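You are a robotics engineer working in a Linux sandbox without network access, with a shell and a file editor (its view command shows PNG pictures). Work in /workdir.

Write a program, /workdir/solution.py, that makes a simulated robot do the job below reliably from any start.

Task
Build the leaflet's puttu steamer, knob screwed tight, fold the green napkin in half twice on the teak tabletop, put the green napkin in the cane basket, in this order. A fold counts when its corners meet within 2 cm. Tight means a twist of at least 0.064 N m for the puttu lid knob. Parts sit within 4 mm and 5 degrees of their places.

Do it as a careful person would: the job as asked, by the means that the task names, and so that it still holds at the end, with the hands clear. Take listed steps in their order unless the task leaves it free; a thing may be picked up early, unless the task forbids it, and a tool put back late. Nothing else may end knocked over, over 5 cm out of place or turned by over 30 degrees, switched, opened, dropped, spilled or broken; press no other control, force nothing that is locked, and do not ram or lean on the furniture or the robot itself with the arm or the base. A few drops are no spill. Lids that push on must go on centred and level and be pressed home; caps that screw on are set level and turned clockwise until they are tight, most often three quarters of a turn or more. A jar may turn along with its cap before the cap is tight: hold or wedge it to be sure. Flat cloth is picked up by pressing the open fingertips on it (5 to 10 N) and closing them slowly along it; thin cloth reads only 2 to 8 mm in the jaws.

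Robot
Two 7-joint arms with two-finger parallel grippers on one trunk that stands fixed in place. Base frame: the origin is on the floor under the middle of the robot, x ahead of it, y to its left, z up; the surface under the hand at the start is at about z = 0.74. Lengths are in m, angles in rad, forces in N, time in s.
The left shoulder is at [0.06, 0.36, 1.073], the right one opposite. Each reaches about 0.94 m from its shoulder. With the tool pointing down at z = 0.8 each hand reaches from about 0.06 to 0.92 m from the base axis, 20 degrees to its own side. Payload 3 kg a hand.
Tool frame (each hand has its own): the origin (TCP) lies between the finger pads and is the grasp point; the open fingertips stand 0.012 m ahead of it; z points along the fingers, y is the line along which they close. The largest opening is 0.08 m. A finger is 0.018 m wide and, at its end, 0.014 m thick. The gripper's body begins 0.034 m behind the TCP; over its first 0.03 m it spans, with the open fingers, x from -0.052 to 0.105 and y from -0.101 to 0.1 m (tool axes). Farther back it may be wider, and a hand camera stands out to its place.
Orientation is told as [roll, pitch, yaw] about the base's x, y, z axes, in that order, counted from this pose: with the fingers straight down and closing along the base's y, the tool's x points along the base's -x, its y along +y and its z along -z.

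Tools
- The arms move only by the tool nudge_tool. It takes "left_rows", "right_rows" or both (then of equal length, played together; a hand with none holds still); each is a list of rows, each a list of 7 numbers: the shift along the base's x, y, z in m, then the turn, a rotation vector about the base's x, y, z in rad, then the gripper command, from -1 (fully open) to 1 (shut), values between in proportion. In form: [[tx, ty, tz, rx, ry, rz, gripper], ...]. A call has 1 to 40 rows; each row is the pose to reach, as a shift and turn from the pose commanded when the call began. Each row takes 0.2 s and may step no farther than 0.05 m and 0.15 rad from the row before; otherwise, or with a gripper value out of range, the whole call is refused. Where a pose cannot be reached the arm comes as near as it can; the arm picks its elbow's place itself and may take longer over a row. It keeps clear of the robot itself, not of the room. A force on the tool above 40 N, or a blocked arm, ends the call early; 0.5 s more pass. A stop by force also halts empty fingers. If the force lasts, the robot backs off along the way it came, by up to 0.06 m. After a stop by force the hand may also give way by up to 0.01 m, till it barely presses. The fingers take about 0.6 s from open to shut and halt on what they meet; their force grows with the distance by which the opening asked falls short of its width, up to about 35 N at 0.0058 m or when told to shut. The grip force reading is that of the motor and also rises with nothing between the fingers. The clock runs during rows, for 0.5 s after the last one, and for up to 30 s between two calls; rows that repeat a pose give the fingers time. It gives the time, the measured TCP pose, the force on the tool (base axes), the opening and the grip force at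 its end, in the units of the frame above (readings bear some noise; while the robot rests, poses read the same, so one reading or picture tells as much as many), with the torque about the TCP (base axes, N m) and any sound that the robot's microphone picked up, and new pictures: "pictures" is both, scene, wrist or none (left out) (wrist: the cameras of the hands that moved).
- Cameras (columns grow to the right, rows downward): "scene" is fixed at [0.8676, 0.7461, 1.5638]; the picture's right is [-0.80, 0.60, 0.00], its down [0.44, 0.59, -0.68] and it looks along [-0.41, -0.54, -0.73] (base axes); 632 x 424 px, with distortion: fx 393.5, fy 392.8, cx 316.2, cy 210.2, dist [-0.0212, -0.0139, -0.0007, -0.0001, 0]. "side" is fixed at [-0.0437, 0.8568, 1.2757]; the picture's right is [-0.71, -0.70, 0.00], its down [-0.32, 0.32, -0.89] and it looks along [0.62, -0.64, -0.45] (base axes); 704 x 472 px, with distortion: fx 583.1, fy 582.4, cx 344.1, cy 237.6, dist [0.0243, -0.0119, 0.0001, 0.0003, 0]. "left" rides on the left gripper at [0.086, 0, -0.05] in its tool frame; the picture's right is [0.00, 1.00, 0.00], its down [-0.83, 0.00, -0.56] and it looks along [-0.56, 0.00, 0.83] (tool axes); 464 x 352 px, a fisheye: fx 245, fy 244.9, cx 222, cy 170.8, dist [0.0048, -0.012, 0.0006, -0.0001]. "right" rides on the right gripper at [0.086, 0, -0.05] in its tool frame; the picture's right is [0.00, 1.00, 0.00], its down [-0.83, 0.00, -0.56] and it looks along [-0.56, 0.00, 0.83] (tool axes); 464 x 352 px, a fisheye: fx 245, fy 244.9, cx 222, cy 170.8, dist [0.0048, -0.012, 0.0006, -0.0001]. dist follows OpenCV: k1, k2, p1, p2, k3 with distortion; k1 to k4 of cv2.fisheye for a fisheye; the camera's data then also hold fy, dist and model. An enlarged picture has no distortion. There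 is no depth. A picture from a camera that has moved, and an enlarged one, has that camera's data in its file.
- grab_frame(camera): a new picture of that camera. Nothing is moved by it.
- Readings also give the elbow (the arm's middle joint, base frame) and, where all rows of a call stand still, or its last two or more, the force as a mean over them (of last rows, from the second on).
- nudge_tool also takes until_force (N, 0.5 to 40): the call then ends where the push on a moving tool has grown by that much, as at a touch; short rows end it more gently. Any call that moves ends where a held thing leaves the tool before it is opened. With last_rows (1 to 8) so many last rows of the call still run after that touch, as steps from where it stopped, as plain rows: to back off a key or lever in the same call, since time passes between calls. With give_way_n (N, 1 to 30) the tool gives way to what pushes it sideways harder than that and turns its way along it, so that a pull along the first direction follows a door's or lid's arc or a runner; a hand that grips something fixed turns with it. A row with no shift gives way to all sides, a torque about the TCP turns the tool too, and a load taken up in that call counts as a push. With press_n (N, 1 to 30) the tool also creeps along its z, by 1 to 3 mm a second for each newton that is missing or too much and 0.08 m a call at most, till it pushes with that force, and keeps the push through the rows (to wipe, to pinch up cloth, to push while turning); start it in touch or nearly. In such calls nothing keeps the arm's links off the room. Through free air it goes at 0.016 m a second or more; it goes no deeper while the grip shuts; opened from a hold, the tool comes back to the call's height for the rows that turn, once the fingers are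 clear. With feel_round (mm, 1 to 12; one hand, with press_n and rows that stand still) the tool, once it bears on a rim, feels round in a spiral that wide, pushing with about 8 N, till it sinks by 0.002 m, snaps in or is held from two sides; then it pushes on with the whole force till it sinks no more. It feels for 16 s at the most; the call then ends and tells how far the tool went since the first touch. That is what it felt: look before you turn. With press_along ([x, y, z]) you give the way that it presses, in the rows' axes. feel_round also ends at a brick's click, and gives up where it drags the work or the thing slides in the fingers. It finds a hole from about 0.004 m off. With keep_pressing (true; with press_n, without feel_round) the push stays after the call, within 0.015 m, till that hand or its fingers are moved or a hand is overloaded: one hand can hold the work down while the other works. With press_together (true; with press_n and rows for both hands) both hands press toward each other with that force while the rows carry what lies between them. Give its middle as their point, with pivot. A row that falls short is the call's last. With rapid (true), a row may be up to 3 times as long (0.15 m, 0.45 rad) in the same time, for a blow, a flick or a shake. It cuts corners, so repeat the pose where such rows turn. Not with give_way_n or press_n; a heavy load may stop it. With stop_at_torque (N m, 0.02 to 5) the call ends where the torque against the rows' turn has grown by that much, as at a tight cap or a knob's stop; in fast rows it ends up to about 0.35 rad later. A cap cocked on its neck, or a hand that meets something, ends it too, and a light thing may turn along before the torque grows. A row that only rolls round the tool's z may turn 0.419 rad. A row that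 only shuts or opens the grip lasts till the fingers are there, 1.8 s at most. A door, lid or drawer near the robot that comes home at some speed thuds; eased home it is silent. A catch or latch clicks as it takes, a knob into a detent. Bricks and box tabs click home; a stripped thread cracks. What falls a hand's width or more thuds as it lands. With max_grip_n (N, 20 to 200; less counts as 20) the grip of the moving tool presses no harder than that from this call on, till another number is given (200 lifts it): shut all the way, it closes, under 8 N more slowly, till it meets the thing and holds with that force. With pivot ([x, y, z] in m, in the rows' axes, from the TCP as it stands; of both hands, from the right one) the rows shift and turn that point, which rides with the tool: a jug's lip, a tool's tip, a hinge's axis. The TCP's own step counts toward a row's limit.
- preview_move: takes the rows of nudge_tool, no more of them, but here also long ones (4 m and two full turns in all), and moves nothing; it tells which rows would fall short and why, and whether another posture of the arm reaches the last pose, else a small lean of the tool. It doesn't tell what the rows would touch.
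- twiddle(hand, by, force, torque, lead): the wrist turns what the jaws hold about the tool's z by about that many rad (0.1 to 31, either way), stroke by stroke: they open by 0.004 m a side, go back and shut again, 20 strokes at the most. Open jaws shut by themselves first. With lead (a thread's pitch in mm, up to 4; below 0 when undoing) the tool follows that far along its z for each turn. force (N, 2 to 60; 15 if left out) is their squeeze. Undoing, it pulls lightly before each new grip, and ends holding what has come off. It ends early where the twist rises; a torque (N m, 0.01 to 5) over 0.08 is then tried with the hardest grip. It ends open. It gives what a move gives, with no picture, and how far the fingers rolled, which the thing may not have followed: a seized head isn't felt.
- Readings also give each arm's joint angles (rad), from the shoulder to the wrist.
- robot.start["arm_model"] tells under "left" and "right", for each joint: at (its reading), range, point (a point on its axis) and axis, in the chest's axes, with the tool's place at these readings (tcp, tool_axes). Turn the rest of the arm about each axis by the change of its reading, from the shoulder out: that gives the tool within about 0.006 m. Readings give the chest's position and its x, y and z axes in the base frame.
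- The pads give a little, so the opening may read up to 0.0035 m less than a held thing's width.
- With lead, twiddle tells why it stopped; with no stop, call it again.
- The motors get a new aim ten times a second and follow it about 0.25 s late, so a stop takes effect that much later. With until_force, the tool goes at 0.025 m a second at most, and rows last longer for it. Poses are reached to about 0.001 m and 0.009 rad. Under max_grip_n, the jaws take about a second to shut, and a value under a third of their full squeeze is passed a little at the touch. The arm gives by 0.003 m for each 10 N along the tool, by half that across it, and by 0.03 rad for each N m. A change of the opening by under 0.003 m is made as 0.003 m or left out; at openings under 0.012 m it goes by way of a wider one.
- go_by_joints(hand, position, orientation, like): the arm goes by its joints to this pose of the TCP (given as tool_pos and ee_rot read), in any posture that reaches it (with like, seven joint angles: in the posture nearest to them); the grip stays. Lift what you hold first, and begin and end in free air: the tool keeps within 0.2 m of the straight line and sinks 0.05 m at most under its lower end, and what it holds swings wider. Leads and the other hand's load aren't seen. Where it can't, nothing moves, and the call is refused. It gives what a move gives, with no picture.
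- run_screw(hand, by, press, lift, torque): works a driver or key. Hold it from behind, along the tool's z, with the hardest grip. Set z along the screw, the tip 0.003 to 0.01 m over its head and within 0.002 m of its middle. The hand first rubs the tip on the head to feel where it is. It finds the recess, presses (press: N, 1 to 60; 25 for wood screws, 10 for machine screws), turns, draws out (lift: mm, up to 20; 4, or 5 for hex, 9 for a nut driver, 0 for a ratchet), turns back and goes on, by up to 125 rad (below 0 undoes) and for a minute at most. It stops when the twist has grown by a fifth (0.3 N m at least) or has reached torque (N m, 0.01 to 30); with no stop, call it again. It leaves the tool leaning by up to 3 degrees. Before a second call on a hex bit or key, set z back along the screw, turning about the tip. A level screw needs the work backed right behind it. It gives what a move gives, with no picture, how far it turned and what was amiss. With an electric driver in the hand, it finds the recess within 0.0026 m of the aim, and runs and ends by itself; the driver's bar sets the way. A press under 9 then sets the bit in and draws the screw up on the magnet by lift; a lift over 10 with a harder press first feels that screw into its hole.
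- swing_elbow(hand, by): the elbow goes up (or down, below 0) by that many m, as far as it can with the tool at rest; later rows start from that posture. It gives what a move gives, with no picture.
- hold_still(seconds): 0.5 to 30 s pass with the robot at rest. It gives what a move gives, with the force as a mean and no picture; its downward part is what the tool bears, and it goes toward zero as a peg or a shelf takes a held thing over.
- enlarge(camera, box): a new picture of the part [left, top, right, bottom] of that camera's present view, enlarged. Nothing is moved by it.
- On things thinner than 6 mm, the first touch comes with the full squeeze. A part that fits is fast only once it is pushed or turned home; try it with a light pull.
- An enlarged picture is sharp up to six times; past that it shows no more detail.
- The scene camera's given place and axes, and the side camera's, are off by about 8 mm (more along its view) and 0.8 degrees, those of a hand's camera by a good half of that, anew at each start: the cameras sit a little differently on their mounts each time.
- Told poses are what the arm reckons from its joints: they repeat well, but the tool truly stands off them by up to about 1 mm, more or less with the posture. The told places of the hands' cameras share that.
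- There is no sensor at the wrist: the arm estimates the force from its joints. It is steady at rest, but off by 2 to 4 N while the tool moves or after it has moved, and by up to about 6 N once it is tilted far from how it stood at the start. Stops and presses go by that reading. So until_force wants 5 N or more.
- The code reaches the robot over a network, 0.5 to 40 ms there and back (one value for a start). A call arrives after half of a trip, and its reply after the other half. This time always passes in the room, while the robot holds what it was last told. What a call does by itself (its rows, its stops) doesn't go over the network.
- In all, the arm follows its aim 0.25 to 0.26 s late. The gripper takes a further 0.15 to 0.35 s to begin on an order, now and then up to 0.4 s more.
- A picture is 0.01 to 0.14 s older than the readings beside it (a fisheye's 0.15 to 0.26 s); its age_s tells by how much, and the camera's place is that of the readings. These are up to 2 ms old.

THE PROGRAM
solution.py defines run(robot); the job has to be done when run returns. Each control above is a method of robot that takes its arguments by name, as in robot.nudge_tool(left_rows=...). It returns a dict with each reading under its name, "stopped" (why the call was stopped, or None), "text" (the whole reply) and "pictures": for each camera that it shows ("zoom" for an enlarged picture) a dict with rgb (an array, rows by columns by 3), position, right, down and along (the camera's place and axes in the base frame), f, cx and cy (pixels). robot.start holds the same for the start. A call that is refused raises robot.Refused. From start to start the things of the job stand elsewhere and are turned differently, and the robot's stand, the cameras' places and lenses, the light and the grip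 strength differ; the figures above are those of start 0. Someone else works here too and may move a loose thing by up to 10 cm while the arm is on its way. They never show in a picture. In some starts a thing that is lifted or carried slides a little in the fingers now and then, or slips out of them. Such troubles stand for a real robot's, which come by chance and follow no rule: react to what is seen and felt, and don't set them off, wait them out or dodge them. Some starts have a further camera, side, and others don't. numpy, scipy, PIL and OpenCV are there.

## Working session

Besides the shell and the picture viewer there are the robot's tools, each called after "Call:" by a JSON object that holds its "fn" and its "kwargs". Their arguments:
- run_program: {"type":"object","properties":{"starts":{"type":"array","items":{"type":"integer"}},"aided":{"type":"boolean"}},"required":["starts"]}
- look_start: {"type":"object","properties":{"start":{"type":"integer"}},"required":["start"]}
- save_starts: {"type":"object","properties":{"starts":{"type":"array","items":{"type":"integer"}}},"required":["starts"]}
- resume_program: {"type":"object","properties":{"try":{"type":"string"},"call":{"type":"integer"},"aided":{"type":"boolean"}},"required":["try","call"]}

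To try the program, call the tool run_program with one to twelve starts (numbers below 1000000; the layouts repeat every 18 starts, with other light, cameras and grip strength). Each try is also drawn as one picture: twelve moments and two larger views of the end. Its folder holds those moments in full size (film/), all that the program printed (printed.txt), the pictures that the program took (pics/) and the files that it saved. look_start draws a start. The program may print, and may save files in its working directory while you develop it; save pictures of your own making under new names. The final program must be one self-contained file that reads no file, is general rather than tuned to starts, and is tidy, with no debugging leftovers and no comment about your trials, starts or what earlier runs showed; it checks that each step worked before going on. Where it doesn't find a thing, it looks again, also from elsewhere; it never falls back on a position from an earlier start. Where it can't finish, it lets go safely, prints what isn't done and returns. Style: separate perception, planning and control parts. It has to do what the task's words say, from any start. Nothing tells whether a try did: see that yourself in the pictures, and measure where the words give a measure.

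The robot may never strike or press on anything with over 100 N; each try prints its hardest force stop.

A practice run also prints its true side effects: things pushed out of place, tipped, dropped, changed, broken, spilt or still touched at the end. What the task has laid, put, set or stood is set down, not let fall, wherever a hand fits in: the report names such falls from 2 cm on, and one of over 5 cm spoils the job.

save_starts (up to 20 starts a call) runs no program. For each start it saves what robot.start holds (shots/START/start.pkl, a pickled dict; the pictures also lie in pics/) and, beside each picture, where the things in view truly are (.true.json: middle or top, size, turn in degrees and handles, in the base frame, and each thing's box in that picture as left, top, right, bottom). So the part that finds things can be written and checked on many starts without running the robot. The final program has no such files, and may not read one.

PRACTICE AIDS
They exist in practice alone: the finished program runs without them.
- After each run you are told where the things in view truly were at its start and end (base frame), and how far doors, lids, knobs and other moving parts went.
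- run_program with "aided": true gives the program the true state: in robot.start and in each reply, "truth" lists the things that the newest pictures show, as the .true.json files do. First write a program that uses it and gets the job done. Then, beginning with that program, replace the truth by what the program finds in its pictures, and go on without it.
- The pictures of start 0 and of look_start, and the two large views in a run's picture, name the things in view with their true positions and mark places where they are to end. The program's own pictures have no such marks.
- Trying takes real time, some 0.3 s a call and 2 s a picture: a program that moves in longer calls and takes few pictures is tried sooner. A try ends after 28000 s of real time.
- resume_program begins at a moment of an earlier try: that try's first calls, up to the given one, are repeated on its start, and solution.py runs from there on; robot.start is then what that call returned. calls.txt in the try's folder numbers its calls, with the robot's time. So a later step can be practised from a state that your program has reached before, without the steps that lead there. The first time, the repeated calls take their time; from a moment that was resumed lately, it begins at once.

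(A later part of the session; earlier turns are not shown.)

```bash
cd /workdir && cat src/46_lays.py src/47_spreading.py src/48_folding.py
```

```text
# ---------------------------------------------------------------------------
# Planning: hanging the napkin up and laying it down
# ---------------------------------------------------------------------------

PINCH_OPENING, PARTING = 0.05, 0.024
TOUCH_HEIGHT = 0.0135
BRUSH, BRUSH_OPENING, RAKE = 0.04, 0.04, 0.25
NARROWEST_SPAN, WIDEST_SPAN = 0.122, 0.42
JAMMING_REACH = 0.45


@dataclass(frozen=True, eq=False)
class Hang:
    """A way to hang the napkin from both ends of a line, or from one point where the span is 0.

    The edge is the level pose of the line's middle, with x toward the side that is to lead when the cloth is laid.
    Length, width and offset (along y) are those of the hanging cloth, which is taut somewhere between the span and
    the span plus the slack. The tools tip by the dip, so that a finger on the bare table bears as well as one on
    the cloth, tip further by the rake as they come down, and lean apart by their splays. Pinned, the trailing finger holds the layers in place while the
    leading one closes. Flipped, the cloth comes down on its other face.
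    """
    edge: Pose
    span: float
    length: float
    width: float
    slack: float = 0.0
    offset: float = 0.0
    opening: float = PINCH_OPENING
    dip: float = 0.015
    rake: float = 0.0
    splays: tuple = None
    pinned: bool = False
    flipped: bool = False

    def reversed(self):
        """The same hang with the other face leading."""
        return replace(self, edge=self.edge @ frame(np.zeros(3), np.pi), offset=-self.offset, dip=-self.dip, rake=-RAKE, flipped=True)

    @property
    def points(self):
        return self.edge @ np.outer((0.5, -0.5), (0, self.span, 0))

    @property
    def is_hem(self):
        return self.span > 0.2 and self.slack < 0.05

    def apart(self, other):
        return min(norm(self.points - other.points[::way]).max() for way in (1, -1))

    @property
    def footprint(self):
        x, y = np.meshgrid(np.linspace(-self.length, 0.02, 9), np.linspace(-0.5, 0.5, 9))
        return np.c_[x.ravel(), y.ravel() * self.width + self.offset, np.zeros(x.size)]


def along(edge, ahead, height=0.0):
    return edge @ frame(vec(ahead, 0, height), 0)


def hang_between(first, second, length, width, **details):
    """The hang whose leading side lies to the right of the way from the second point to the first."""
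    edge = frame(at_height((first + second) / 2, TABLE), heading(first - second) - np.pi / 2)
    return Hang(edge, norm(level(first - second)), length, width, **details)


def fingertips(tool, opening):
    return tool @ np.array(list(itertools.product((-0.009, 0.012), (-opening / 2 - 0.016, opening / 2 + 0.016), (FINGERTIP,))))


def pinching(room, hang, side):
    """The tool pose, camera outward, at one end (side 1 or -1) of the hang's line."""
    splay = hang.splays[side < 0] if hang.splays else np.interp(hang.span, (0.0, NARROWEST_SPAN, 0.15, 0.21), (0.0, 0.2, 0.2, 0.0))
    axes = turn(vec(0, hang.dip, 0)) @ pointing_down(-side * np.pi / 2, (0, -side * splay))
    tool = hang.edge @ Pose(vec(FINGERTIP * hang.dip, side * hang.span / 2, TOUCH_HEIGHT + 0.0075 * splay + 0.011 * abs(hang.dip)), axes)
    return tool.raised(room.floor(fingertips(tool, hang.opening)).max() - TABLE)


@dataclass(frozen=True, eq=False)
class Lay:
    """The frame where the held edge ends, and how far behind it the cloth hangs at first.

    A ploughing lay lets the lower hem hang down beyond the table's front edge and draws it over that edge,
    which opens corners that are turned under.
    """
    end: Pose
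    run: float
    merit: float = 0.0
    plough: bool = False

    def edges(self, length):
        """The frames that the held edge passes as the cloth is drawn out and down."""
        if self.plough:
            stops = [(-self.run, length + 0.04), (-self.run, length - 0.05), (0.15 - self.run, length - 0.08), (-0.13, 0.14)]
        else:
            stops = [(0.035 - self.run, length + 0.03), (0.14 - self.run, length - 0.04)]
        return [along(self.end, x, z - TOUCH_HEIGHT) for x, z in [*stops, (0, 0.035), (0, TOUCH_HEIGHT + 0.004)]]


@dataclass(frozen=True, eq=False)
class Carry:
    """A hang with its hands {hand: side}, its lay, and the turn from the one to the other."""
    space: Space
    hang: Hang
    sides: dict
    lay: Lay = None
    sweep: float = 0.0

    def hands(self, edges, span, rake=0.0):
        """The paths of the hands that hold the edge in these frames."""
        hangs = [replace(self.hang, edge=edge, span=span, dip=self.hang.dip + np.interp(edge.p[2] - TABLE, (0.03, 0.13), (rake, 0))) for edge in edges]
        return {hand: [self.space.relaxed(hand, pinching(self.space.room, hang, side)) for hang in hangs] for hand, side in self.sides.items()}

    @property
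    def picks(self):
        return {hand: pinching(self.space.room, self.hang, side) for hand, side in self.sides.items()}

    @property
    def held(self):
        """The frame of the edge once the fingers have closed."""
        return along(self.hang.edge, -self.hang.pinned * self.hang.opening / 2)

    @property
    def peel(self):
        """The paths that raise the pinched edge and leave the rest of the cloth where it is."""
        return self.hands([along(self.held, -0.004, 0.018), along(self.held, -0.022, 0.045)], self.hang.span)

    @property
    def vacated(self):
        """For each hand, points of the table that are bare once it has peeled a pinned edge off it."""
        x, y = (grid.ravel() for grid in np.meshgrid(np.linspace(0.004, 0.03, 14), np.linspace(-0.02, 0.02, 20)))
        spots = {hand: self.held @ np.c_[x, side * self.hang.span / 2 + y, 0 * x] for hand, side in self.sides.items()}
        return {hand: points[self.space.room.is_open_table(points, 0.005)] for hand, points in spots.items()}

    @property
    def hoist(self):
        """The paths from the pinches to where the cloth hangs ready to be laid."""
        hang, top = self.hang, self.lay.edges(self.hang.length)[0].p
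        edge = along(self.held, -0.03 * hang.pinned)
        clear = at_height(edge.p, top[2] - 0.02)
        count = int(max(abs(self.sweep) / 0.3, norm(top - clear) / 0.15)) + 1
        edges = [edge.raised(0.03 + 0.03 * hang.pinned), Pose((edge.p + 2 * clear) / 3, edge.R)]
        edges += [frame(clear + share * (top - clear), heading(edge.R[:, 0]) + share * self.sweep) for share in np.linspace(0, 1, count + 1)]
        return self.hands(edges, hang.span)

    def descent(self, span):
        return self.hands(self.lay.edges(self.hang.length), span, self.hang.rake)

    def widest_span(self):
        """The span up to which the hands can be parted and still lay the cloth."""
        spans = self.hang.span + self.hang.slack * np.linspace(1, 0, 5)
        return next((span for span in spans if self.space.path_ease(self.descent(span), 0.03) > 0), self.hang.span)


def has_way_ahead(space, poses, ahead, opening, beyond=0.0):
    """Whether the hands can open ahead, the trailing fingers staying in place, and go on beyond that without meeting anything."""
    ends = [pose.shifted(ahead * (opening / 2 + beyond)) for pose in poses]
    floors = [space.room.floor(fingertips(end, opening + 0.008)).max() - space.room.floor(fingertips(pose, 0.0)).max() for pose, end in zip(poses, ends)]
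    return max(floors) <= 0 and space.hand_room(ends, opening).min() > 0.005


def table_lays(room, hang, drag, on_teak):
    """The lays after which the cloth lies free on the table."""
    lane = (room.basket.p[1] + room.board.p[1]) / 2
    x, y, angles = (grid.ravel() for grid in np.meshgrid(room.front + np.arange(0.1, 0.36, 0.015), lane + np.arange(-0.15, 0.35, 0.02),
                                                         np.arange(48) * np.pi / 24))
    turns = turn(np.outer(angles, UP))
    ends = np.c_[x, y, np.full(len(x), TABLE)] + turns[:, :, 0] * hang.length / 2
    rim = hang.footprint[np.pad(np.zeros((7, 7), bool), 1, constant_values=True).ravel()]
    covered = ends[:, None] + rim @ turns.transpose(0, 2, 1)
    free = room.is_open_table(covered, 0.008).all(axis=1) & ~room.in_basket(covered, 0.008).any(axis=1)
    for pose in room.parts.values():
        free &= norm((covered - pose.p)[..., :2]).min(axis=1) > 0.09
    if on_teak:
        free &= ~room.on_board(covered, 0.012).any(axis=1)
    ends, turns, covered = ends[free], turns[free], covered[free]
    swept = covered - turns[:, None, :, 0] * (drag + 0.03)
    merits = -3 * room.on_board(covered, 0.02).mean(axis=1) - 3 * room.in_basket(swept, 0.01).mean(axis=1)
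    merits -= 0.3 * room.in_basket(covered, 0.03).any(axis=1) + 0.3 * ~room.is_open_table(covered, 0.025).all(axis=1)
    merits -= 3 * (~room.is_open_table(swept) & (swept[..., 0] > room.front)).mean(axis=1)
    return [Lay(Pose(end, R), hang.length + drag + 0.07, merit) for end, R, merit in zip(ends, turns, merits)]


def ploughing(room, hang, lays, gain):
    """Those of the lays that lead away from the table's front edge, begun beyond that edge."""
    ploughs = []
    for lay in lays:
        ahead = lay.end.R[0, 0]
        run = ((lay.end @ hang.footprint[8::9])[:, 0].max() - 0.02 * ahead - room.front + 0.025) / max(ahead, 0.01)
        if ahead > 0.95 and run < hang.length + 0.16:
            ploughs.append(replace(lay, run=run, merit=lay.merit + gain, plough=True))
    return ploughs


def thinned(lays, count):
    """So many of the lays, spread over all headings, the better ones first."""
    groups = {}
    for lay in sorted(lays, key=lambda lay: -lay.merit - 0.3 * np.sin(9973 * lay.end.p.sum())):
        groups.setdefault((round(heading(lay.end.R[:, 0]), 2), lay.plough), []).append(lay)
    return [lay for row in itertools.zip_longest(*groups.values()) for lay in row if lay][:count]


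def hold_eases(space, hangs, sides):
    """For each hang, how easily the hands {hand: side} can be at the ends of its line."""
    eases, joints = [], {}
    for hand, side in sides.items():
        poses = [pinching(space.room, hang, side) for hang in hangs]
        ease, joints[hand] = (space.ease if len(sides) == 2 else space.lone_ease)(hand, poses, hangs[0].opening)
        eases.append(ease)
    if len(sides) == 2:
        eases += [space.mutual_ease(joints), np.array([10 * (sides["left"] * hang.edge.R[1, 1] + 0.3) for hang in hangs])]
    return np.min(eases, axis=0)


def pick_eases(space, hangs, sides):
    """As hold_eases, but the fingertips of each hand have to bear on one surface.

    Close to its shoulder, a finger that slides outward under pressure tends to jam.
    """
    tips = np.array([[fingertips(pinching(space.room, hang, side), hang.opening) for side in sides.values()] for hang in hangs])
    even = (np.ptp(space.room.floor(tips), axis=2) == 0) & space.room.is_open_table(tips.mean(axis=2), 0.012)
    outward = (tips.mean(axis=2) - [space.arms[hand].shoulder for hand in sides]) * (1, 1, 0)
    slides = np.array([-hang.edge.R[:, 0] * hang.pinned for hang in hangs])
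    jams = (norm(outward) < JAMMING_REACH) & ((unit(outward) * slides[:, None]).sum(axis=2) > 0.2)
    return np.where(even.all(axis=1), np.minimum(hold_eases(space, hangs, sides), np.where(jams.any(axis=1), 0.02, 1)), -1)


def brush_eases(space, hangs, sides):
    """As hold_eases, but the fingertips have to be clear of the board and the basket."""
    tips = np.array([[fingertips(pinching(space.room, hang, side), hang.opening) for side in sides.values()] for hang in hangs])
    return np.where(space.room.floor(tips).max(axis=(1, 2)) == TABLE, hold_eases(space, hangs, sides), -1)


def hand_choices(hang):
    if hang.span:
        return [{"left": side, "right": -side} for side in (1, -1)]
    return [{hand: side} for hand in HANDS for side in (1, -1)]


def best_pick_eases(space, hangs):
    return np.max([pick_eases(space, hangs, sides) for sides in hand_choices(hangs[0])], axis=0)


def plan_carry(space, hang, lays, sequel=None):
    """The best way to carry the hang to one of the lays, or None; sequel rates lays by what is to follow them."""
    choices = [(sides, ease) for sides in hand_choices(hang) if (ease := pick_eases(space, [hang], sides)[0]) > 0]
    lays = thinned(lays(), 260) if choices else []
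    if not lays:
        return None
    merits = np.array([lay.merit for lay in lays]) + (sequel(lays) if sequel else 0)
    tops, ends = [lay.edges(hang.length)[0] for lay in lays], [along(lay.end, 0.015, 0.004) for lay in lays]
    laid_span, ranked = hang.span + hang.slack / 2, []
    for sides, pick_ease in choices:
        carry, eases = Carry(space, hang, sides), []
        for edges in (ends, tops):
            rated = {hand: space.ease(hand, path, 0.03) for hand, path in carry.hands(edges, laid_span, hang.rake).items()}
            joints = {hand: rows for hand, (_, rows) in rated.items()}
            eases += [ease for ease, _ in rated.values()] + ([space.mutual_ease(joints)] if hang.span else [])
        ease = np.min(eases, axis=0)
        hand, pick = next(iter(carry.picks.items()))
        arm = space.arms[hand]
        rough = arm.yaw(joints[hand]) - arm.yaw(arm.solve([pick])[0])
        for i in np.flatnonzero((ease > 0) & np.isfinite(merits)):
            sweep = rough[i] + wrap(heading(ends[i].R[:, 0]) - heading(hang.edge.R[:, 0]) - rough[i])
            ranked.append((merits[i] + 0.7 * ease[i] + pick_ease - 0.1 * abs(sweep), replace(carry, lay=lays[i], sweep=sweep)))
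    for _, carry in sorted(ranked, key=lambda entry: -entry[0])[:25]:
        hoist, descent = carry.hoist, carry.descent(hang.span)
        if space.path_ease({hand: hoist[hand] + descent[hand] for hand in carry.sides}, 0.0) > 0:
            return carry
    return None


def first_feasible(space, hangs, lays, sequel=None):
    for hang in hangs:
        carry = plan_carry(space, hang, functools.partial(lays, hang), sequel and functools.partial(sequel, hang))
        if carry:
            return carry
    return None


# ---------------------------------------------------------------------------
# Planning: spreading the napkin
# ---------------------------------------------------------------------------

HEM_INSET, OVERHANG = 0.013, 0.05
HEM_HANG_LENGTH = NAPKIN_SIDE - 0.025
FLAT_ENOUGH, WIDEST_FLAP, STROKE_HEIGHT = 0.011, 0.06, 0.0035


def outline_hangs(napkin):
    """Hangs from pairs of points near the outline, the most promising first.

    The best pair lies on one hem, far apart and clear of the corners, which keep a crease where they are pinched.
    """
    step = 8
    hem = napkin.hem
    near_hem = ndimage.uniform_filter1d(ndimage.maximum_filter1d(hem * 1.0, 11, mode="wrap"), 21, mode="wrap")[::step]
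    points = (napkin.outline + HEM_INSET * np.cross(UP, napkin.tangents))[::step]
    corners = np.array([tip.p for tip in napkin.tips if tip.may_be_corner] + [UP])
    to_corner = norm(points[:, None] - corners).min(axis=1)
    worth = 0.4 * near_hem - 30 * (OVERHANG - 0.008 - to_corner).clip(0)
    cloth = napkin.plan.grid[napkin.mask][::97]
    found = []
    for i, j in itertools.permutations(range(len(points)), 2):
        span, steps = norm(points[j] - points[i]), (j - i) * step % len(hem)
        if not NARROWEST_SPAN < span < WIDEST_SPAN - 0.05:
            continue
        behind = np.mean(np.cross(points[j] - points[i], cloth - points[i])[:, 2] > 0)
        straight = steps * OUTLINE_STEP < 1.15 * span
        along_hem = straight * np.take(hem, i * step + np.arange(steps), mode="wrap").mean()
        if behind > 0.3:
            width = min(span + 0.18, NAPKIN_SIDE) if along_hem > 0.5 else NAPKIN_SIDE
            overhangs = np.minimum(to_corner[[j, i]], 0.12)
            slack = 0.04 if along_hem > 0.5 else WIDEST_SPAN - span
            found.append((worth[i] + worth[j] + along_hem * np.interp(span, (0.11, 0.2), (0, 1)) + 3 * min(span, 0.26) + 0.6 * behind,
                          hang_between(points[j], points[i], HEM_HANG_LENGTH, width, slack=slack, offset=(overhangs[0] - overhangs[1]) / 2)))
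    return [hang for _, hang in sorted(found, key=lambda entry: -entry[0])]


def tip_hangs(napkin):
    """Hangs from one point that sticks out, the farthest first."""
    tips = sorted(napkin.tips, key=lambda tip: -norm(tip.p - napkin.middle))
    return [Hang(frame(at_height(tip.p + 0.03 * tip.inward, TABLE), heading(-tip.inward) + angle), 0.0, 0.42, 0.22)
            for angle in (0, np.pi / 2) for tip in tips]


def hem_hangs(sheet):
    """Hangs from the hems of a spread napkin whose faults lie underneath, the most promising first.

    A flipped lay brings the faults to the top, where they can be stroked out; any other can only open those that trail.
    """
    faults = sheet.gaps > FLAT_ENOUGH
    found = []
    for k, (start, end) in enumerate(HEMS[:, [0, -1]]):
        outward, onward = unit(start + end), unit(end - start)
        for overhangs in itertools.product(OVERHANG + vec(0, 0.02, 0.04), repeat=2):
            ends = np.array([end - overhangs[0] * onward, start + overhangs[1] * onward])
            on_flaps = (sheet.shortfall(ends + np.outer((0.012, -0.012), onward)) - 0.008).clip(0, 0.012).sum()
            ends -= np.outer(HEM_INSET + sheet.shortfall(ends), outward)
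            hang = hang_between(*sheet.place(ends), HEM_HANG_LENGTH, NAPKIN_SIDE, offset=(overhangs[0] - overhangs[1]) / 2)
            worth = -60 * on_flaps - 10 * sum(overhangs) - 0.3 * abs(hang.edge.R[1, 0])
            found += [(worth + faults[k - 2].sum() / max(faults.sum(), 1), hang), (worth + (0.9 if faults.any() else -0.3), hang.reversed())]
    return [hang for _, hang in sorted(found, key=lambda entry: -entry[0])]


def takeable(space, hangs, shunned, count):
    """So many of the hangs, unlike each other and the shunned ones, as the hands can pinch."""
    chosen = []
    for start in range(0, min(len(hangs), 900), 150):
        batch = hangs[start:start + 150]
        for hang, ease in zip(batch, best_pick_eases(space, batch)):
            is_new = all(hang.apart(known) > 0.035 or hang.flipped != known.flipped for known in chosen)
            if ease > 0.15 and is_new and all(hang.apart(known) > 0.06 for known in shunned):
                chosen.append(hang)
                if len(chosen) == count:
                    return chosen
    return chosen


def plan_relaying(space, hangs, plough_only=False):
    """The first of the hangs that can be laid out, with its trailing hem and a midline where they can be taken next."""
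    room = space.room

    def lays(hang):
        plain = table_lays(room, hang, 0.03, False)
        return plain * (not plough_only) + ploughing(room, hang, plain, 1.0 if hang.is_hem else 0.3)

    def sequel(hang, options):
        def ease(ahead, aside, angle, **details):
            lines = [replace(hang, edge=lay.end @ frame(vec(ahead, aside, 0), angle), **details) for lay in options]
            return best_pick_eases(space, lines).clip(0, 0.4) / 0.4

        merits = 2 * ease(0.025 - hang.length, hang.offset, np.pi, span=0.24)
        if hang.flipped:
            merits += sum(0.5 * ease(way, 0, 0, dip=hang.rake, opening=PARTING) for way in (0.035, 0.055))
        if hang.is_hem:
            across, lengthwise = (ease(-hang.length / 2, hang.offset, angle, span=NAPKIN_SIDE - 0.045) for angle in (0, np.pi / 2))
            merits += 2 * np.maximum(across, lengthwise) + lengthwise
        return merits

    return first_feasible(space, hangs, lays, sequel)


def plan_spreading(space, napkin, shunned):
    hangs = takeable(space, outline_hangs(napkin), shunned, 8) + takeable(space, tip_hangs(napkin), shunned, 6)
    return plan_relaying(space, [way for hang in hangs for way in (hang, hang.reversed())[::-1 if hang.is_hem else 1]])


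def plan_smoothing(space, sheet, shunned):
    hangs = takeable(space, hem_hangs(sheet), shunned, 10)
    return plan_relaying(space, hangs, plough_only=True) or plan_relaying(space, hangs)


def stroke_lines(sheet):
    """The lines (from, to) along which a finger can push open what is turned over at the napkin's rim."""
    lines = []
    for point in HEMS[:, :-1].reshape(-1, 2):
        outward = unit(np.trunc(point / (HALF - 0.001)))
        is_corner, lack = bool(outward.all()), sheet.lack(point)
        gap = norm(lack) * (lack @ outward > 0)
        if FLAT_ENOUGH + (-0.002 if is_corner else 0.002) < gap < WIDEST_FLAP:
            way = unit(lack * (gap > 0) + 0.008 * outward)
            lines.append(sheet.place(point - 0.005 * outward + np.outer((-0.03 - 2 * max(gap, 0.008), 0.016), way)))
    return lines


def plan_stroke(space, line, last_hand):
    """The hand and the two ends of its path for a stroke just over the cloth, or None."""
    ahead, ranked = unit(line[1] - line[0]), []
    height = space.room.floor(np.linspace(*line, 5)[:, None] + ring(0.018, 0, 8)).max() + STROKE_HEIGHT
    for hand, yaw, rake in itertools.product(HANDS, np.arange(8) * np.pi / 4, (0.0, RAKE)):
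        tool = Pose(np.zeros(3), turn(rake * np.cross(ahead, UP)) @ pointing_down(heading(ahead) + yaw))
        tips = tool @ np.array(list(itertools.product((-0.009, 0.009), (-0.014, 0.014), (FINGERTIP,))))
        poses = [tool.shifted(at_height(point, height - tips[:, 2].min())) for point in np.linspace(*line, 3)]
        ease = space.path_ease({hand: poses}, 0.0)
        if ease > 0.1:
            ranked.append((min(ease, 0.6) + 0.25 * (hand == last_hand) - 0.1 * abs(np.sin(2 * yaw)) - 0.2 * rake - 0.03 * tool.R[0, 0], hand, poses[::2]))
    return max(ranked, key=lambda entry: entry[0])[1:] if ranked else None


# ---------------------------------------------------------------------------
# Planning: folding the napkin and stowing it
# ---------------------------------------------------------------------------

CREASE_INSET, CREASE_OPENING, FOLD_DRAG = 0.018, 0.065, 0.04
LOOP, LOOP_OPENING, LOOP_DIP = 0.042, 0.052, 0.04
CORNER_LOOP, CORNER_OPENING = 0.062, 0.074
OVERSHOOT = vec(0.007, 0.004)
LOOSE_INSET, JOINED_INSET = 0.026, 0.012
LEANS = ((0.0, 0.15), (0.15, 0.0), (0.0, 0.3), (0.15, 0.15), (0.2, 0.3))


def edge_hang(loose, joined, middle, leans):
    """The hang from loops of all layers at an edge of the folded napkin.

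    The edge runs from loose corners to an end of the first fold; the leans are those of the left and the right hand.
    """
    across, span = unit(level(joined - loose)), norm(joined - loose) - LOOSE_INSET - JOINED_INSET
    outward = np.cross(across, UP) * np.sign(np.cross(across, UP) @ (loose - middle))
    edge = frame(at_height(loose + across * (LOOSE_INSET + span / 2), TABLE), heading(outward))
    return Hang(along(edge, LOOP_OPENING / 2 - LOOP), span, HALF - 0.025, HALF, opening=LOOP_OPENING, dip=LOOP_DIP,
                splays=leans if outward[0] > 0 else leans[::-1], pinned=True)


@dataclass(frozen=True, eq=False)
class Turnover(Carry):
    """A fold made by carrying the held edge over onto the opposite one; the lay's end is where the pinches come down.

    First the napkin is drawn back by the lay's run, which brings a far edge within reach.
    """

    @property
    def start(self):
        return along(self.held, self.lay.run)

    @property
    def hoist(self):
        return self.hands([along(self.start, -0.012, 0.03)] * bool(self.lay.run) + [along(self.start, -0.022, 0.045)], self.hang.span)

    def descent(self, span):
        """An arch so low that the lying half is not pulled."""
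        way = norm(self.lay.end.p - self.start.p)
        arch = [(0.045, 0.07), (0.09, 0.105), (way / 2, 0.125), (way - 0.075, 0.1), (way - 0.03, 0.06), (way - 0.005, 0.025), (way, 0.005)]
        edges = [self.start.blend(self.lay.end, gone / way).raised(height) for gone, height in arch]
        rising, falling = self.hands(edges[:2], span), self.hands(edges[2:], span, self.hang.rake)
        return {hand: rising[hand] + falling[hand] for hand in self.sides}

    @property
    def drawn_back(self):
        return replace(self.hang, edge=along(self.start, -0.012, 0.03), opening=0.0)

    @property
    def brush_end(self):
        """The hang of the hands once they have opened and brushed the loops out."""
        return replace(self.hang, edge=along(self.lay.end, -BRUSH - BRUSH_OPENING / 2), opening=BRUSH_OPENING, dip=self.hang.dip + self.hang.rake)

    @property
    def fold(self):
        return self.start.blend(self.lay.end, 0.5)


def turnover(space, taken, target, leans, rake, drag):
    """The turnover from one edge (loose end, joined end) of the strip to the other."""
    middle = (taken.mean(axis=0) + target.mean(axis=0)) / 2
    hang, under = (edge_hang(*edge, middle, leans) for edge in (taken, target))
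    to_loose = np.sign(under.edge.R[:, 1] @ (target[0] - target[1]))
    end = under.edge @ frame(vec(OVERSHOOT[0] - LOOP_OPENING / 2, to_loose * (OVERSHOOT[1] + (under.span - hang.span) / 2), 0), np.pi)
    left = 1 if hang.edge.R[0, 0] > 0 else -1
    return Turnover(space, replace(hang, rake=rake), {"left": left, "right": -left}, Lay(along(end, drag), drag))


def turnover_eases(space, options):
    """For each turnover, the ease of its pinches and of its end."""
    room, eases = space.room, np.full(len(options), -1.0)
    lying = np.array([option.fold @ option.hang.footprint for option in options])
    free = ~(room.on_board(lying, 0.005) | room.in_basket(lying, 0.005) | ~room.is_open_table(lying)).any(axis=1)
    for left in (1, -1):
        chosen = np.flatnonzero(free & [left * option.hang.edge.R[0, 0] > 0.8 for option in options])
        eases[chosen] = 1.0
        for stage, rate in (("hang", pick_eases), ("brush_end", brush_eases), ("drawn_back", hold_eases)):
            if len(chosen):
                eases[chosen] = np.minimum(eases[chosen], rate(space, [getattr(options[i], stage) for i in chosen], {"left": left, "right": -left}))
                chosen = chosen[eases[chosen] > 0]
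    return eases


def plan_first_fold(space, sheet, tolerance, last_held):
    """The fold hung from a midline, laid on the teak where the second fold can be made.

    The hem that lands underneath has to be flat, or it would be tucked in; it should not be the one last held.
    """
    def sequel(_, lays):
        best = np.full(len(lays), -np.inf)
        edges = np.array([[(0.02 - HALF, way * HALF, 0), (0.02, way * HALF, 0)] for way in (1, -1)])
        for drag, (taken, target), leans in itertools.product((0.0, 0.04, 0.08, 0.12), (edges, edges[::-1]), LEANS[:3]):
            if best.max() < 1.6 - 6 * drag or not drag:
                ease = turnover_eases(space, [turnover(space, lay.end @ taken, lay.end @ target, leans, RAKE, drag) for lay in lays])
                best = np.maximum(best, np.where(ease > 0, 3 * ease.clip(None, 0.7) - 6 * drag - 2 * sum(leans), -np.inf))
        return best

    ranked = []
    for k, (start, end) in enumerate(HEMS[:, [0, -1]]):
        under, over = sheet.gaps[k].max(), sheet.gaps[k - 2].max()
        if under < tolerance and over < tolerance + 0.004 and sheet.gaps.max() < tolerance + 0.012:
            hang = hang_between(*sheet.place(np.outer((0.5, -0.5), end - start)), HALF + FINGERTIP - CREASE_OPENING / 2, NAPKIN_SIDE,
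                                opening=CREASE_OPENING, dip=0.0)
            likeness = hang.edge.R[:, 0] @ last_held.R[:, 0] if last_held else 0.0
            ranked.append((under + 0.5 * over + 0.008 * abs(likeness) + 0.003 * likeness, replace(hang, span=hang.span - 2 * CREASE_INSET)))
    hangs = [hang for _, hang in sorted(ranked, key=lambda entry: entry[0])]
    return first_feasible(space, hangs, lambda hang: table_lays(space.room, hang, FOLD_DRAG, True), sequel)


def plan_second_fold(space, napkin, fold, shunned):
    """The turnover of a napkin whose first fold faces the x of that frame; it brings the loose corners exactly together."""
    ends = napkin.corners_round(fold)[[[3, 0], [2, 1]]]
    options = [turnover(space, *edges, *way) for edges in (ends, ends[::-1]) for way in itertools.product(LEANS, (0.0, RAKE), np.arange(0, 0.17, 0.02))]
    ranked = []
    for option, ease in zip(options, turnover_eases(space, options)):
        tried = sum(option.hang.apart(hang) < 0.06 for hang in shunned)
        if ease > 0:
            ranked.append((3 * min(ease, 0.8) - 2 * sum(option.hang.splays) - option.hang.rake - 8 * option.lay.run - 0.7 * tried + 0.2 * option.hang.edge.R[0, 0], option))
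    for _, option in sorted(ranked, key=lambda entry: -entry[0]):
        hoist, descent = option.hoist, option.descent(option.hang.span)
        if space.path_ease({hand: hoist[hand] + descent[hand] for hand in HANDS}, 0.0) > 0:
            return option
    return None


def corner_hang(napkin, folds, dip):
    """The hang from a loop of all layers at the loose corners of the folded napkin."""
    loose = min(napkin.corners_round(folds[1])[2:], key=lambda corner: corner @ folds[0].R[:, 0])
    corner = frame(at_height(loose, TABLE), heading(loose - napkin.middle))
    return Hang(along(corner, CORNER_OPENING / 2 - CORNER_LOOP), 0.0, 0.2, 0.2, opening=CORNER_OPENING, dip=dip, pinned=True)


def plan_stowing(space, hang):
    """The carry that lays the folded napkin squarely in the basket."""
    lays = [Lay(space.room.basket @ frame(np.zeros(3), (2 * quarter + 1) * np.pi / 4 + skew) @ frame(vec(end, side, 0), 0), hang.length + 0.06,
                -2 * abs(skew) - 10 * abs(side) - 10 * abs(end - 0.068))
            for quarter in range(4) for skew in (-0.2, -0.1, 0, 0.1, 0.2) for side in (-0.01, 0, 0.01) for end in (0.058, 0.068)]
    return plan_carry(space, hang, lambda: lays)
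```

```bash
cd /workdir && cat src/66_cloth.py src/30_napkin.py
```

```text
# ---------------------------------------------------------------------------
# Control: the napkin
# ---------------------------------------------------------------------------

PINCH_FORCE, STROKING_FORCE, TAUT_FORCE = 8, 4, 5
LEAST_CLOTH, MOST_CLOTH = 0.0008, 0.006
CLOSING_DIP = 0.015
MOST_MOVES = 30


class Folder:
    """Spreads the napkin, folds it and puts it in the basket.

    It is spread by hanging it from pinches and laying it down again. The first fold is made by hanging it from
    the ends of a midline, the second by carrying one end over onto the other. `folds` holds a frame for each
    fold made, whose x the fold faces.
    """

    def __init__(self, pilot):
        self.pilot, self.rig, self.room = pilot, pilot.rig, pilot.room
        self.folds, self.shunned = [], []
        self.last_held, self.lay_count, self.stroked_faults = None, 0, np.inf

    def see(self, points):
        self.view = self.pilot.look(points, 0.07, (0.52, 0.46, 0.58), (1.5, 1.35, 1.2))
        napkin = Napkin(Plan(self.view, points.min(axis=0) - 0.09, points.max(axis=0) + 0.09, TABLE + 0.002), self.room.front)
        self.room.napkin = napkin.outline[::10]
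        return napkin

    def look(self):
        """The napkin as it lies now, sought where it was last known to be and then over the whole table."""
        sightings = itertools.chain([self.room.napkin], map(rough_napkin, self.pilot.overviews()))
        for points in filter(len, sightings):
            with contextlib.suppress(StepFailed):
                for _ in range(2):
                    napkin = self.see(points)
                    if napkin.whole:
                        return napkin
                    points = self.room.napkin
        raise StepFailed("the napkin cannot be seen whole")

    def find_basket(self):
        room = self.room
        room.basket = find_basket(self.pilot.look(room.basket @ (BASKET.corners * (1.3, 1.3, 1)), 0.08, (0.52, 0.46, 0.58), (1.5, 1.35, 1.2, 1.05)))

    def approach(self, picks, opening):
        """Bring the open hands just over their pinches; two hands come in from their own sides."""
        rig, space = self.rig, self.pilot.space()
        if len(picks) == 1:
            self.pilot.park(other(*picks))
        for hand, pick in picks.items():
            aside = (vec(0, 0.06 if hand == "left" else -0.06, 0) + 0.05 * level(pick.R[:, 0])) * (len(picks) - 1)
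            options = [space.lifted(hand, pick.shifted(aside * share), height) for share in (1, 0.5, 0) for height in (0.9, 0.98, 0.85)]
            self.pilot.travel(hand, options[np.argmax(space.ease(hand, options, FULL_OPENING)[0].clip(None, 0.5))])
        rig.opening.update({hand: opening for hand in picks})
        rig.glide({hand: [pick.raised(0.06)] for hand, pick in picks.items()})

    def work_jaws(self, hands, openings, ahead, dip=0.0):
        """Take the fingers through the openings.

        The hands follow along ahead, so that the trailing fingers stay in place, and tip so as to dip the leading ones.
        """
        rig, steps = self.rig, {}
        for hand in hands:
            shares = (np.array(openings) - rig.opening[hand]) / (openings[-1] - rig.opening[hand])
            change = np.r_[ahead * (openings[-1] - rig.opening[hand]) / 2, dip * np.cross(UP, ahead)]
            steps[hand] = [(rig.pose(hand).nudged(share * change), opening) for share, opening in zip(shares, openings)]
        return rig.play(steps, go_on=True)

    def pinch(self, carry):
        """Press the fingertips on the cloth and close them."""
        rig, hang, picks = self.rig, carry.hang, carry.picks
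        rig.glide({hand: [pick.raised(0.003)] for hand, pick in picks.items()}, within=0.0014, lever=0.16, speed=0.12)
        unloaded, opening = rig.loads(picks), hang.opening
        for attempt in range(5):
            rig.bear_down(unloaded, PINCH_FORCE, 0.003 * (attempt == 0))
            openings = np.linspace(opening, 0.014, int(max(opening - 0.014, 0) / (0.005 if hang.pinned else 0.009)) + 1)[1:]
            jammed = self.work_jaws(picks, [*openings, 0.0, 0.0], hang.edge.R[:, 0] * hang.pinned, CLOSING_DIP * (attempt == 0))["stopped"]
            opening = min(map(rig.width, picks))
            if not jammed or opening < 0.012:
                break
            rig.opening.update({hand: rig.width(hand) for hand in picks})
        for _ in range(3):
            if max(map(rig.width, picks)) > MOST_CLOTH:
                rig.jaws(picks, 0.0, 0.0)
        if not self.holding(picks):
            raise StepFailed("a pinch came up empty")

    def holding(self, hands):
        return all(self.rig.width(hand) > LEAST_CLOTH for hand in hands)

    def draw_taut(self, carry):
        """Part the hands till the held edge pulls; gives the span at which it is straight but not strained."""
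        rig = self.rig
        tops = {hand: path[:1] for hand, path in carry.descent(carry.widest_span()).items()}
        pulled = rig.follow(tops, speed=0.02, until_force=TAUT_FORCE)["stopped"]
        return max(carry.hang.span, norm(rig.pose("left").p - rig.pose("right").p) - 0.015 * bool(pulled))

    def smooth_out(self, carry, ahead):
        """Open the fingers on the cloth: the trailing ones stay in place while the leading ones stroke it out ahead."""
        rig, space, hands = self.rig, self.pilot.space(), list(carry.sides)
        openings = (carry.hang.opening - 0.008,) * carry.hang.pinned + (0.044, 0.034)
        widest = next((opening for opening in openings if has_way_ahead(space, list(map(rig.pose, hands)), ahead, opening)), PARTING)
        if not carry.hang.pinned:
            rig.bear_down(rig.loads(hands), STROKING_FORCE, 0.003)
        self.work_jaws(hands, [*np.arange(0.012, widest - 0.003, 0.008), widest, widest], ahead)

    def brush_out(self, hands, ahead):
        """Let go of an edge that is curled back over the cloth, and brush it out flat as far as there is room."""
        rig, space = self.rig, self.pilot.space()
        poses = [rig.pose(hand) for hand in hands]
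        opening, way = next((choice for choice in ((BRUSH_OPENING, BRUSH), (PARTING, BRUSH), (PARTING, BRUSH / 2))
                             if has_way_ahead(space, poses, ahead, *choice)), (PARTING, 0.0))
        slope = poses[0].R[:, 1] * np.sign(poses[0].R[:, 1] @ ahead)
        self.work_jaws(hands, [*np.arange(0.014, opening - 0.003, 0.008), opening, opening], slope)
        rig.follow({hand: [rig.pose(hand).shifted(ahead * way)] for hand in hands}, speed=0.04)

    def lift_off(self, hands):
        """Part the fingers, if they are still shut, and take them away."""
        rig = self.rig
        if min(rig.opening[hand] for hand in hands) < PARTING:
            rig.jaws(hands, 0.014, PARTING, PARTING)
        rig.follow({hand: [rig.pose(hand).raised(0.05)] for hand in hands}, speed=0.1)
        rig.opening.update({hand: FULL_OPENING for hand in hands})
        rig.follow({hand: [rig.pose(hand).shifted(0.04 * level(rig.pose(hand).R[:, 0]) + UP * 0.08)] for hand in hands})

    def miss(self, paths, stop):
        return max(norm(path[stop].p - self.rig.pose(hand).p) for hand, path in paths.items())

    def lower(self, carry, descent):
        """Follow the descent; where the hands cannot, they go back down the way that they came."""
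        self.rig.follow(descent, speed=0.12, rest=1, go_on=True)
        if self.miss(descent, -1) > 0.02:
            trail = {hand: [carry.picks[hand].raised(0.015), *hoist, *descent[hand]] for hand, hoist in carry.hoist.items()}
            nearest = min(range(len(next(iter(trail.values())))), key=lambda stop: self.miss(trail, stop))
            self.rig.follow({hand: path[max(0, nearest - 1)::-1] for hand, path in trail.items()}, speed=0.12, go_on=True)
            raise StepFailed("the hands could not follow their way")
        if not self.holding(descent):
            raise StepFailed("the napkin slipped out of the fingers")

    def peel(self, carry):
        """Raise a pinned edge a little; it is put down again unless the table is bare where it lay."""
        rig, hands = self.rig, list(carry.sides)
        rig.follow(carry.peel, speed=0.08, rest=1, go_on=True)
        covered = [green_share(self.pilot.glance(hand), spots) for hand, spots in carry.vacated.items() if len(spots) > 50]
        if not self.holding(hands) or max(covered, default=0) > 0.1:
            rig.follow(carry.hands([carry.held.raised(0.02), carry.held.raised(0.004)], carry.hang.span), speed=0.08, go_on=True)
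            self.smooth_out(carry, carry.held.R[:, 0])
            raise StepFailed("a layer stayed on the table")

    def carry_out(self, carry):
        """Take the napkin up and lay it down as planned; if that fails, it is set down and let go."""
        hang, hands, hoist = carry.hang, list(carry.sides), carry.hoist
        turning_over, ahead = isinstance(carry, Turnover), carry.lay.end.R[:, 0]
        self.approach(carry.picks, hang.opening)
        try:
            self.pinch(carry)
            if hang.pinned:
                self.peel(carry)
            self.rig.follow(hoist, speed=0.1 if hang.pinned else 0.16, rest=0 if turning_over else 4, go_on=True)
            if not turning_over:
                self.room.napkin = carry.lay.end @ hang.footprint
            is_up = self.holding(hands) and self.miss(hoist, -1) < 0.01
            self.lower(carry, carry.descent(self.draw_taut(carry) if hang.slack and is_up else hang.span))
            if turning_over or hang.flipped:
                self.brush_out(hands, -ahead if turning_over else ahead)
            else:
                self.smooth_out(carry, ahead)
        finally:
            self.lift_off(hands)

    def stroke(self, lines):
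        """Push open what is turned over along these lines, with shut fingers that pass just over the cloth."""
        rig, hand = self.rig, LOOKER
        for line in lines:
            stroke = plan_stroke(self.pilot.space(), line, hand)
            if stroke:
                hand, (first, last) = stroke
                self.approach({hand: first}, 0.0)
                rig.glide({hand: [first.raised(0.02)]}, within=0.001)
                rig.follow({hand: [first, last, last.raised(0.03)]}, speed=0.06)
                rig.opening[hand] = FULL_OPENING
                rig.follow({hand: [last.raised(0.1)]})

    def relay(self, carry):
        """Lay the napkin out anew; the next hang has to be another one than this."""
        if carry is None:
            self.shunned = []
            raise StepFailed("the hands have no room to take the napkin")
        self.shunned.append(carry.hang)
        self.lay_count, self.stroked_faults = self.lay_count + 1, np.inf
        self.carry_out(carry)
        self.shunned, self.last_held = [replace(carry.hang, edge=carry.lay.end)], carry.lay.end

    def improve(self, napkin):
        """One move on a napkin that is not folded: spread it, open its corners or, once it is flat, fold it."""
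        space, carry = self.pilot.space(), None
        if napkin.is_folded(0):
            sheet = Sheet(napkin)
            lines, faults = stroke_lines(sheet), (sheet.gaps[:, 1:] - 0.008).clip(0).sum()
            if lines and faults < 0.6 * self.stroked_faults and sheet.gaps.max() > FLAT_ENOUGH:
                self.stroked_faults = faults
                self.stroke(lines)
                return
            carry = plan_first_fold(space, sheet, FLAT_ENOUGH + 0.001 * np.clip(self.lay_count - 3, 0, 2), self.last_held)
            if carry:
                self.carry_out(carry)
                self.folds, self.shunned = [carry.lay.end], []
                return
            carry = plan_smoothing(space, sheet, self.shunned)
        self.relay(carry or plan_spreading(space, napkin, self.shunned))

    def fold_again(self, napkin):
        carry = plan_second_fold(self.pilot.space(), napkin, self.folds[0], self.shunned)
        if carry is None:
            self.folds = []
            raise StepFailed("the hands have no room for the second fold")
        self.shunned.append(carry.hang)
        self.carry_out(carry)
        self.folds, self.shunned = [*self.folds, carry.fold], []

    def stow(self, napkin):
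        carry = plan_stowing(self.pilot.space(), corner_hang(napkin, self.folds, 0.045 + 0.015 * min(len(self.shunned), 3)))
        if carry is None:
            self.folds = []
            raise StepFailed("the hands have no room to put the napkin in the basket")
        self.shunned.append(carry.hang)
        self.carry_out(carry)
        self.folds = [carry.lay.end @ carry.hang.edge.inverse() @ fold for fold in self.folds]

    def advance(self):
        """Look at the napkin and make the next move; tells whether it lies folded in the basket."""
        napkin = self.look()
        while self.folds and not napkin.is_folded(len(self.folds)):
            print(f"Fold {len(self.folds)} is not neat and has to be made again.")
            self.folds.pop()
        if len(self.folds) == 2:
            self.find_basket()
            if self.room.in_basket(napkin.outline).all():
                return True
        (self.improve, self.fold_again, self.stow)[len(self.folds)](napkin)
        return False

    def fold_and_stow(self):
        for _ in range(MOST_MOVES):
            try:
                if self.advance():
                    return
            except StepFailed as trouble:
                print(f"Handling the napkin: {trouble}.")
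        raise StepFailed("the napkin did not come to lie folded in the basket")


# ---------------------------------------------------------------------------
# Perception: the napkin
# ---------------------------------------------------------------------------

NAPKIN_SIDE = 0.36
HALF = NAPKIN_SIDE / 2
PLAID_STRIPE, PLAID_PERIOD = 0.011, 0.05
OUTLINE_STEP = 0.002
SQUARE = np.array([(1, -1), (1, 1), (-1, 1), (-1, -1)])
HEMS = HALF * np.linspace(np.roll(SQUARE, 1, axis=0), SQUARE, 6, axis=1)


@dataclass(frozen=True, eq=False)
class Tip:
    """A point of the outline that sticks out, the two edges that leave it, and how much it looks like a corner."""
    index: int
    p: np.ndarray
    edges: np.ndarray
    likeness: float

    @property
    def may_be_corner(self):
        return self.likeness > 0.5 or self.edges[0] @ self.edges[1] > 0

    @property
    def inward(self):
        return unit(self.edges.sum(axis=0))


def is_green(warmth, yellowness):
    return (yellowness > 0.35) & (warmth < 0.3)


def napkin_patch(plan):
    green = plan.morph(plan.seen & is_green(plan.warmth, plan.yellowness), cv2.MORPH_OPEN, 0.003)
    body = largest_patch(plan.morph(green, cv2.MORPH_CLOSE, 0.021))
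    if body.sum() * plan.step ** 2 < 0.004:
        raise StepFailed("the napkin is not in sight")
    return body


def rough_napkin(view):
    """Points round the napkin, wherever on the table the view shows it; none where it does not."""
    plan = whole_table(view)
    try:
        return plan.outline(napkin_patch(plan))[::10]
    except StepFailed:
        return np.empty((0, 3))


def green_share(view, points):
    colours = sample(view.colours, view.project(points))
    return np.mean(is_green(colours[:, WARMTH], colours[:, YELLOWNESS]))


def evenly_spaced(loop, spacing):
    loop = ndimage.gaussian_filter1d(loop, 1.0, axis=0, mode="wrap")
    loop = np.r_[loop, loop[:1]]
    along = np.r_[0, np.cumsum(norm(np.diff(loop, axis=0)))]
    return np.stack([np.interp(np.arange(0, along[-1], spacing), along, values) for values in loop.T], axis=1)


class Napkin:
    """The napkin as it lies; its outline runs anticlockwise."""

    def __init__(self, plan, front):
        self.plan = plan
        body = napkin_patch(plan)
        cloth = plan.seen & (plan.warmth < LEAST_WARMTH) & plan.morph(body, cv2.MORPH_DILATE, 0.025) & (body | (plan.grid[..., 0] > front + 0.004))
        self.mask = largest_patch(plan.morph(cloth, cv2.MORPH_OPEN, 0.003) | body)
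        self.share = self.mask.sum() * plan.step ** 2 / NAPKIN_SIDE ** 2
        self.whole = not (plan.morph(self.mask, cv2.MORPH_DILATE, 0.007) & ~np.pad(plan.seen[1:-1, 1:-1], 1)).any()
        self.stripes = np.clip(1.25 - 1.5 * plan.yellowness / np.percentile(plan.yellowness[body], 65), 0, 1) * self.mask
        self.outline = evenly_spaced(plan.outline(self.mask), OUTLINE_STEP)
        self.middle = plan.grid[self.mask].mean(axis=0)
        self.tangents = unit(np.roll(self.outline, -6, axis=0) - np.roll(self.outline, 6, axis=0))

    def run(self, index, steps):
        return np.take(self.outline, index + np.asarray(steps), axis=0, mode="wrap")

    def tips(self):
        ahead, behind = np.roll(self.outline, -12, axis=0) - self.outline, np.roll(self.outline, 12, axis=0) - self.outline
        sharpness = np.where(np.cross(ahead, behind)[:, 2] > 0, (unit(ahead) * unit(behind)).sum(axis=1), -1)
        peaks = (sharpness > -0.85) & (sharpness == ndimage.maximum_filter1d(sharpness, 17, mode="wrap"))
        return [self.tip_at(i) for i in np.flatnonzero(peaks)]

    def tip_at(self, index):
        runs = [self.run(index, way * np.arange(3, 24)) for way in (1, -1)]
        edges = np.array([unit(run[-8:].mean(axis=0) - run[:8].mean(axis=0)) for run in runs])
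        first, second = (run.mean(axis=0) for run in runs)
        meeting = first + edges[0] * np.linalg.lstsq(edges.T, second - first, rcond=None)[0][0]
        point = meeting if norm(meeting - self.outline[index]) < 0.006 else self.outline[index]
        return Tip(index, point, edges, self.corner_likeness(point, edges))

    def corner_likeness(self, point, edges):
        """How well the plaid at a tip matches that of a corner which lies flat (1 at best)."""
        u, v = np.meshgrid(*[np.arange(0.003, 0.056, 0.002)] * 2)
        patch = point + u[..., None] * edges[0] + v[..., None] * edges[1]
        stripes, inside = self.plan.at(self.stripes, patch), self.plan.at(self.mask, patch)
        best = 0.0
        for first, second in itertools.product(np.arange(0.021, 0.039, 0.002), repeat=2):
            pattern = np.maximum(np.abs(u - first) < PLAID_STRIPE / 2, np.abs(v - second) < PLAID_STRIPE / 2)
            best = max(best, np.corrcoef(pattern.ravel(), stripes.ravel() + 1e-9 * u.ravel())[0, 1])
        return best * inside.mean() * np.clip(2 - 2 * abs(edges[0] @ edges[1]) / 0.8, 0, 1)

    def hem(self):
        """For each point of the outline, whether a stripe keeps beside it as it does along a hem."""
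        depths = np.arange(0.006, 0.056, 0.002)
        across = self.plan.at(self.stripes, self.outline[:, None] + depths[:, None] * np.cross(UP, self.tangents)[:, None])
        across = ndimage.median_filter(across, size=(17, 1), mode="wrap")
        likeness = np.array([across[:, np.abs(depths - margin) < 0.0035].mean(axis=1) - 2 * across[:, np.abs(depths - margin) > 0.009].mean(axis=1)
                             for margin in (0.022, 0.025, 0.032, 0.035)])
        steady = ndimage.grey_opening(likeness, size=(1, 23), mode="wrap").max(axis=0) > 0.3
        return ndimage.grey_closing(steady, size=13, mode="wrap")

    def is_folded(self, times):
        """Whether the outline is the rectangle that so many folds leave and, if there are any, no flap lies on top."""
        sides = bounding_rectangle(self.outline)[1]
        expected = vec(NAPKIN_SIDE if times < 2 else HALF, NAPKIN_SIDE if times < 1 else HALF)
        fits = self.share * NAPKIN_SIDE ** 2 > (0.88, 0.88, 0.8)[times] * sides.prod() and (sides > 0.87 * expected).all() and (sides < expected + 0.022).all()
        return bool(fits and (times == 0 or Plaid(self).broken_share < 0.03))

    def corners_round(self, facing):
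        """The corners of a folded napkin, anticlockwise; the first two end the side that faces the x of that frame."""
        middle = bounding_rectangle(self.outline)[0]
        middle = frame(middle.p, heading(facing.R[:, 0]) + wrap(4 * (heading(middle.R[:, 0]) - heading(facing.R[:, 0]))) / 4)
        corners = []
        for signs in SQUARE:
            local = (middle.inverse() @ self.outline)[:, :2] * signs
            depths = local.max(axis=0) - local
            beside = [(depths[:, 1 - axis] > 0.008) & (depths[:, 1 - axis] < 0.045) & (depths[:, axis] < 0.06) for axis in (0, 1)]
            corners.append([*(signs * [np.percentile(local[near, axis], 75) if near.any() else local[:, axis].max() for axis, near in enumerate(beside)]), 0])
        return middle @ np.array(corners)


class Plaid:
    """The stripes on the napkin's upper face. Cloth coordinates run along them from a crossing near the middle."""

    def __init__(self, napkin):
        plan, wave = napkin.plan, 2 * np.pi / PLAID_PERIOD
        points, weights = plan.grid[napkin.mask][::11], napkin.stripes[napkin.mask][::11]
        angles = np.radians(np.arange(180))
        strength = np.abs((weights - weights.mean()) @ np.exp(1j * wave * points[:, :2] @ [np.cos(angles), np.sin(angles)]))
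        self.napkin, self.frame = napkin, frame(napkin.middle, angles[np.argmax(strength[:90] + strength[90:])])
        self.steps = np.arange(-0.23, 0.23, 0.002)
        local = np.dstack([*np.meshgrid(self.steps, self.steps, indexing="ij"), np.zeros((len(self.steps),) * 2)])
        stripes = plan.at((napkin.stripes - 0.3).clip(0) * plan.morph(napkin.mask, cv2.MORPH_ERODE, 0.013), self.frame @ local)
        self.warp = np.zeros_like(local)
        for axis, along in enumerate(((1, 9), (9, 1))):
            phases = ndimage.gaussian_filter(ndimage.grey_opening(stripes, along) * np.exp(-1j * wave * local[..., axis]), 8, truncate=8)
            self.warp[..., axis] = (np.angle(phases.sum()) + np.angle(phases / phases.sum())) / wave

    def warp_at(self, local):
        cells = np.clip(np.round((local[..., :2] - self.steps[0]) / 0.002).astype(int), 0, len(self.steps) - 1)
        return self.warp[cells[..., 0], cells[..., 1]]

    def coordinates(self, points):
        local = self.frame.inverse() @ points
        return (local + self.warp_at(local))[..., :2]

    def broken_share(self):
        """The share of the face where the pattern is broken, as by a flap that lies on top."""
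        napkin, plan = self.napkin, self.napkin.plan
        local = self.frame.inverse() @ plan.grid
        warp = np.dstack([cv2.GaussianBlur(self.warp_at(local)[..., axis] * napkin.mask, (0, 0), 25) for axis in (0, 1)])
        coordinates = local[..., :2] + warp / (cv2.GaussianBlur(napkin.mask * 1.0, (0, 0), 25)[..., None] + 1e-9)
        off_stripe = np.abs((coordinates + PLAID_PERIOD / 2) % PLAID_PERIOD - PLAID_PERIOD / 2).min(axis=2)
        wrong = np.where(napkin.stripes > 0.5, off_stripe > 0.009, (off_stripe < 0.002) & (napkin.stripes < 0.3))
        return plan.morph(wrong & plan.morph(napkin.mask, cv2.MORPH_ERODE, 0.011), cv2.MORPH_OPEN, 0.003).sum() / napkin.mask.sum()


class Sheet(Plaid):
    """A napkin that lies about flat, measured by its plaid.

    `shortfall` tells, for points all round the hem, how much cloth is missing there because it is turned over or under.
    """

    def __init__(self, napkin):
        super().__init__(napkin)
        outline, middles = self.coordinates(napkin.outline), []
        for axis in (0, 1):
            reaches = vec(*(np.percentile(way * outline[way * outline[:, axis] > np.abs(outline[:, 1 - axis]), axis], 80) for way in (1, -1)))
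            middles.append(min((-0.005, 0.005), key=lambda shift: np.sqrt(np.abs(reaches - (HALF + shift, HALF - shift))).sum()))
        self.centre = np.array(middles)
        self.seen = cKDTree(outline - self.centre)

    def place(self, coordinates):
        """Where the cloth with these coordinates, counted from the napkin's middle, lies or would lie if it were flat."""
        local = np.insert(self.centre + coordinates, 2, 0.0, axis=-1)
        return self.frame @ (local - self.warp_at(local - self.warp_at(local)))

    def shortfall(self, coordinates):
        return self.seen.query(coordinates)[0]

    def lack(self, coordinates):
        """The way from the nearest point of the outline to these coordinates."""
        return coordinates - self.seen.data[self.seen.query(coordinates)[1]]

    def gaps(self):
        """The shortfalls along each of the four hems."""
        return self.shortfall(HEMS)
```

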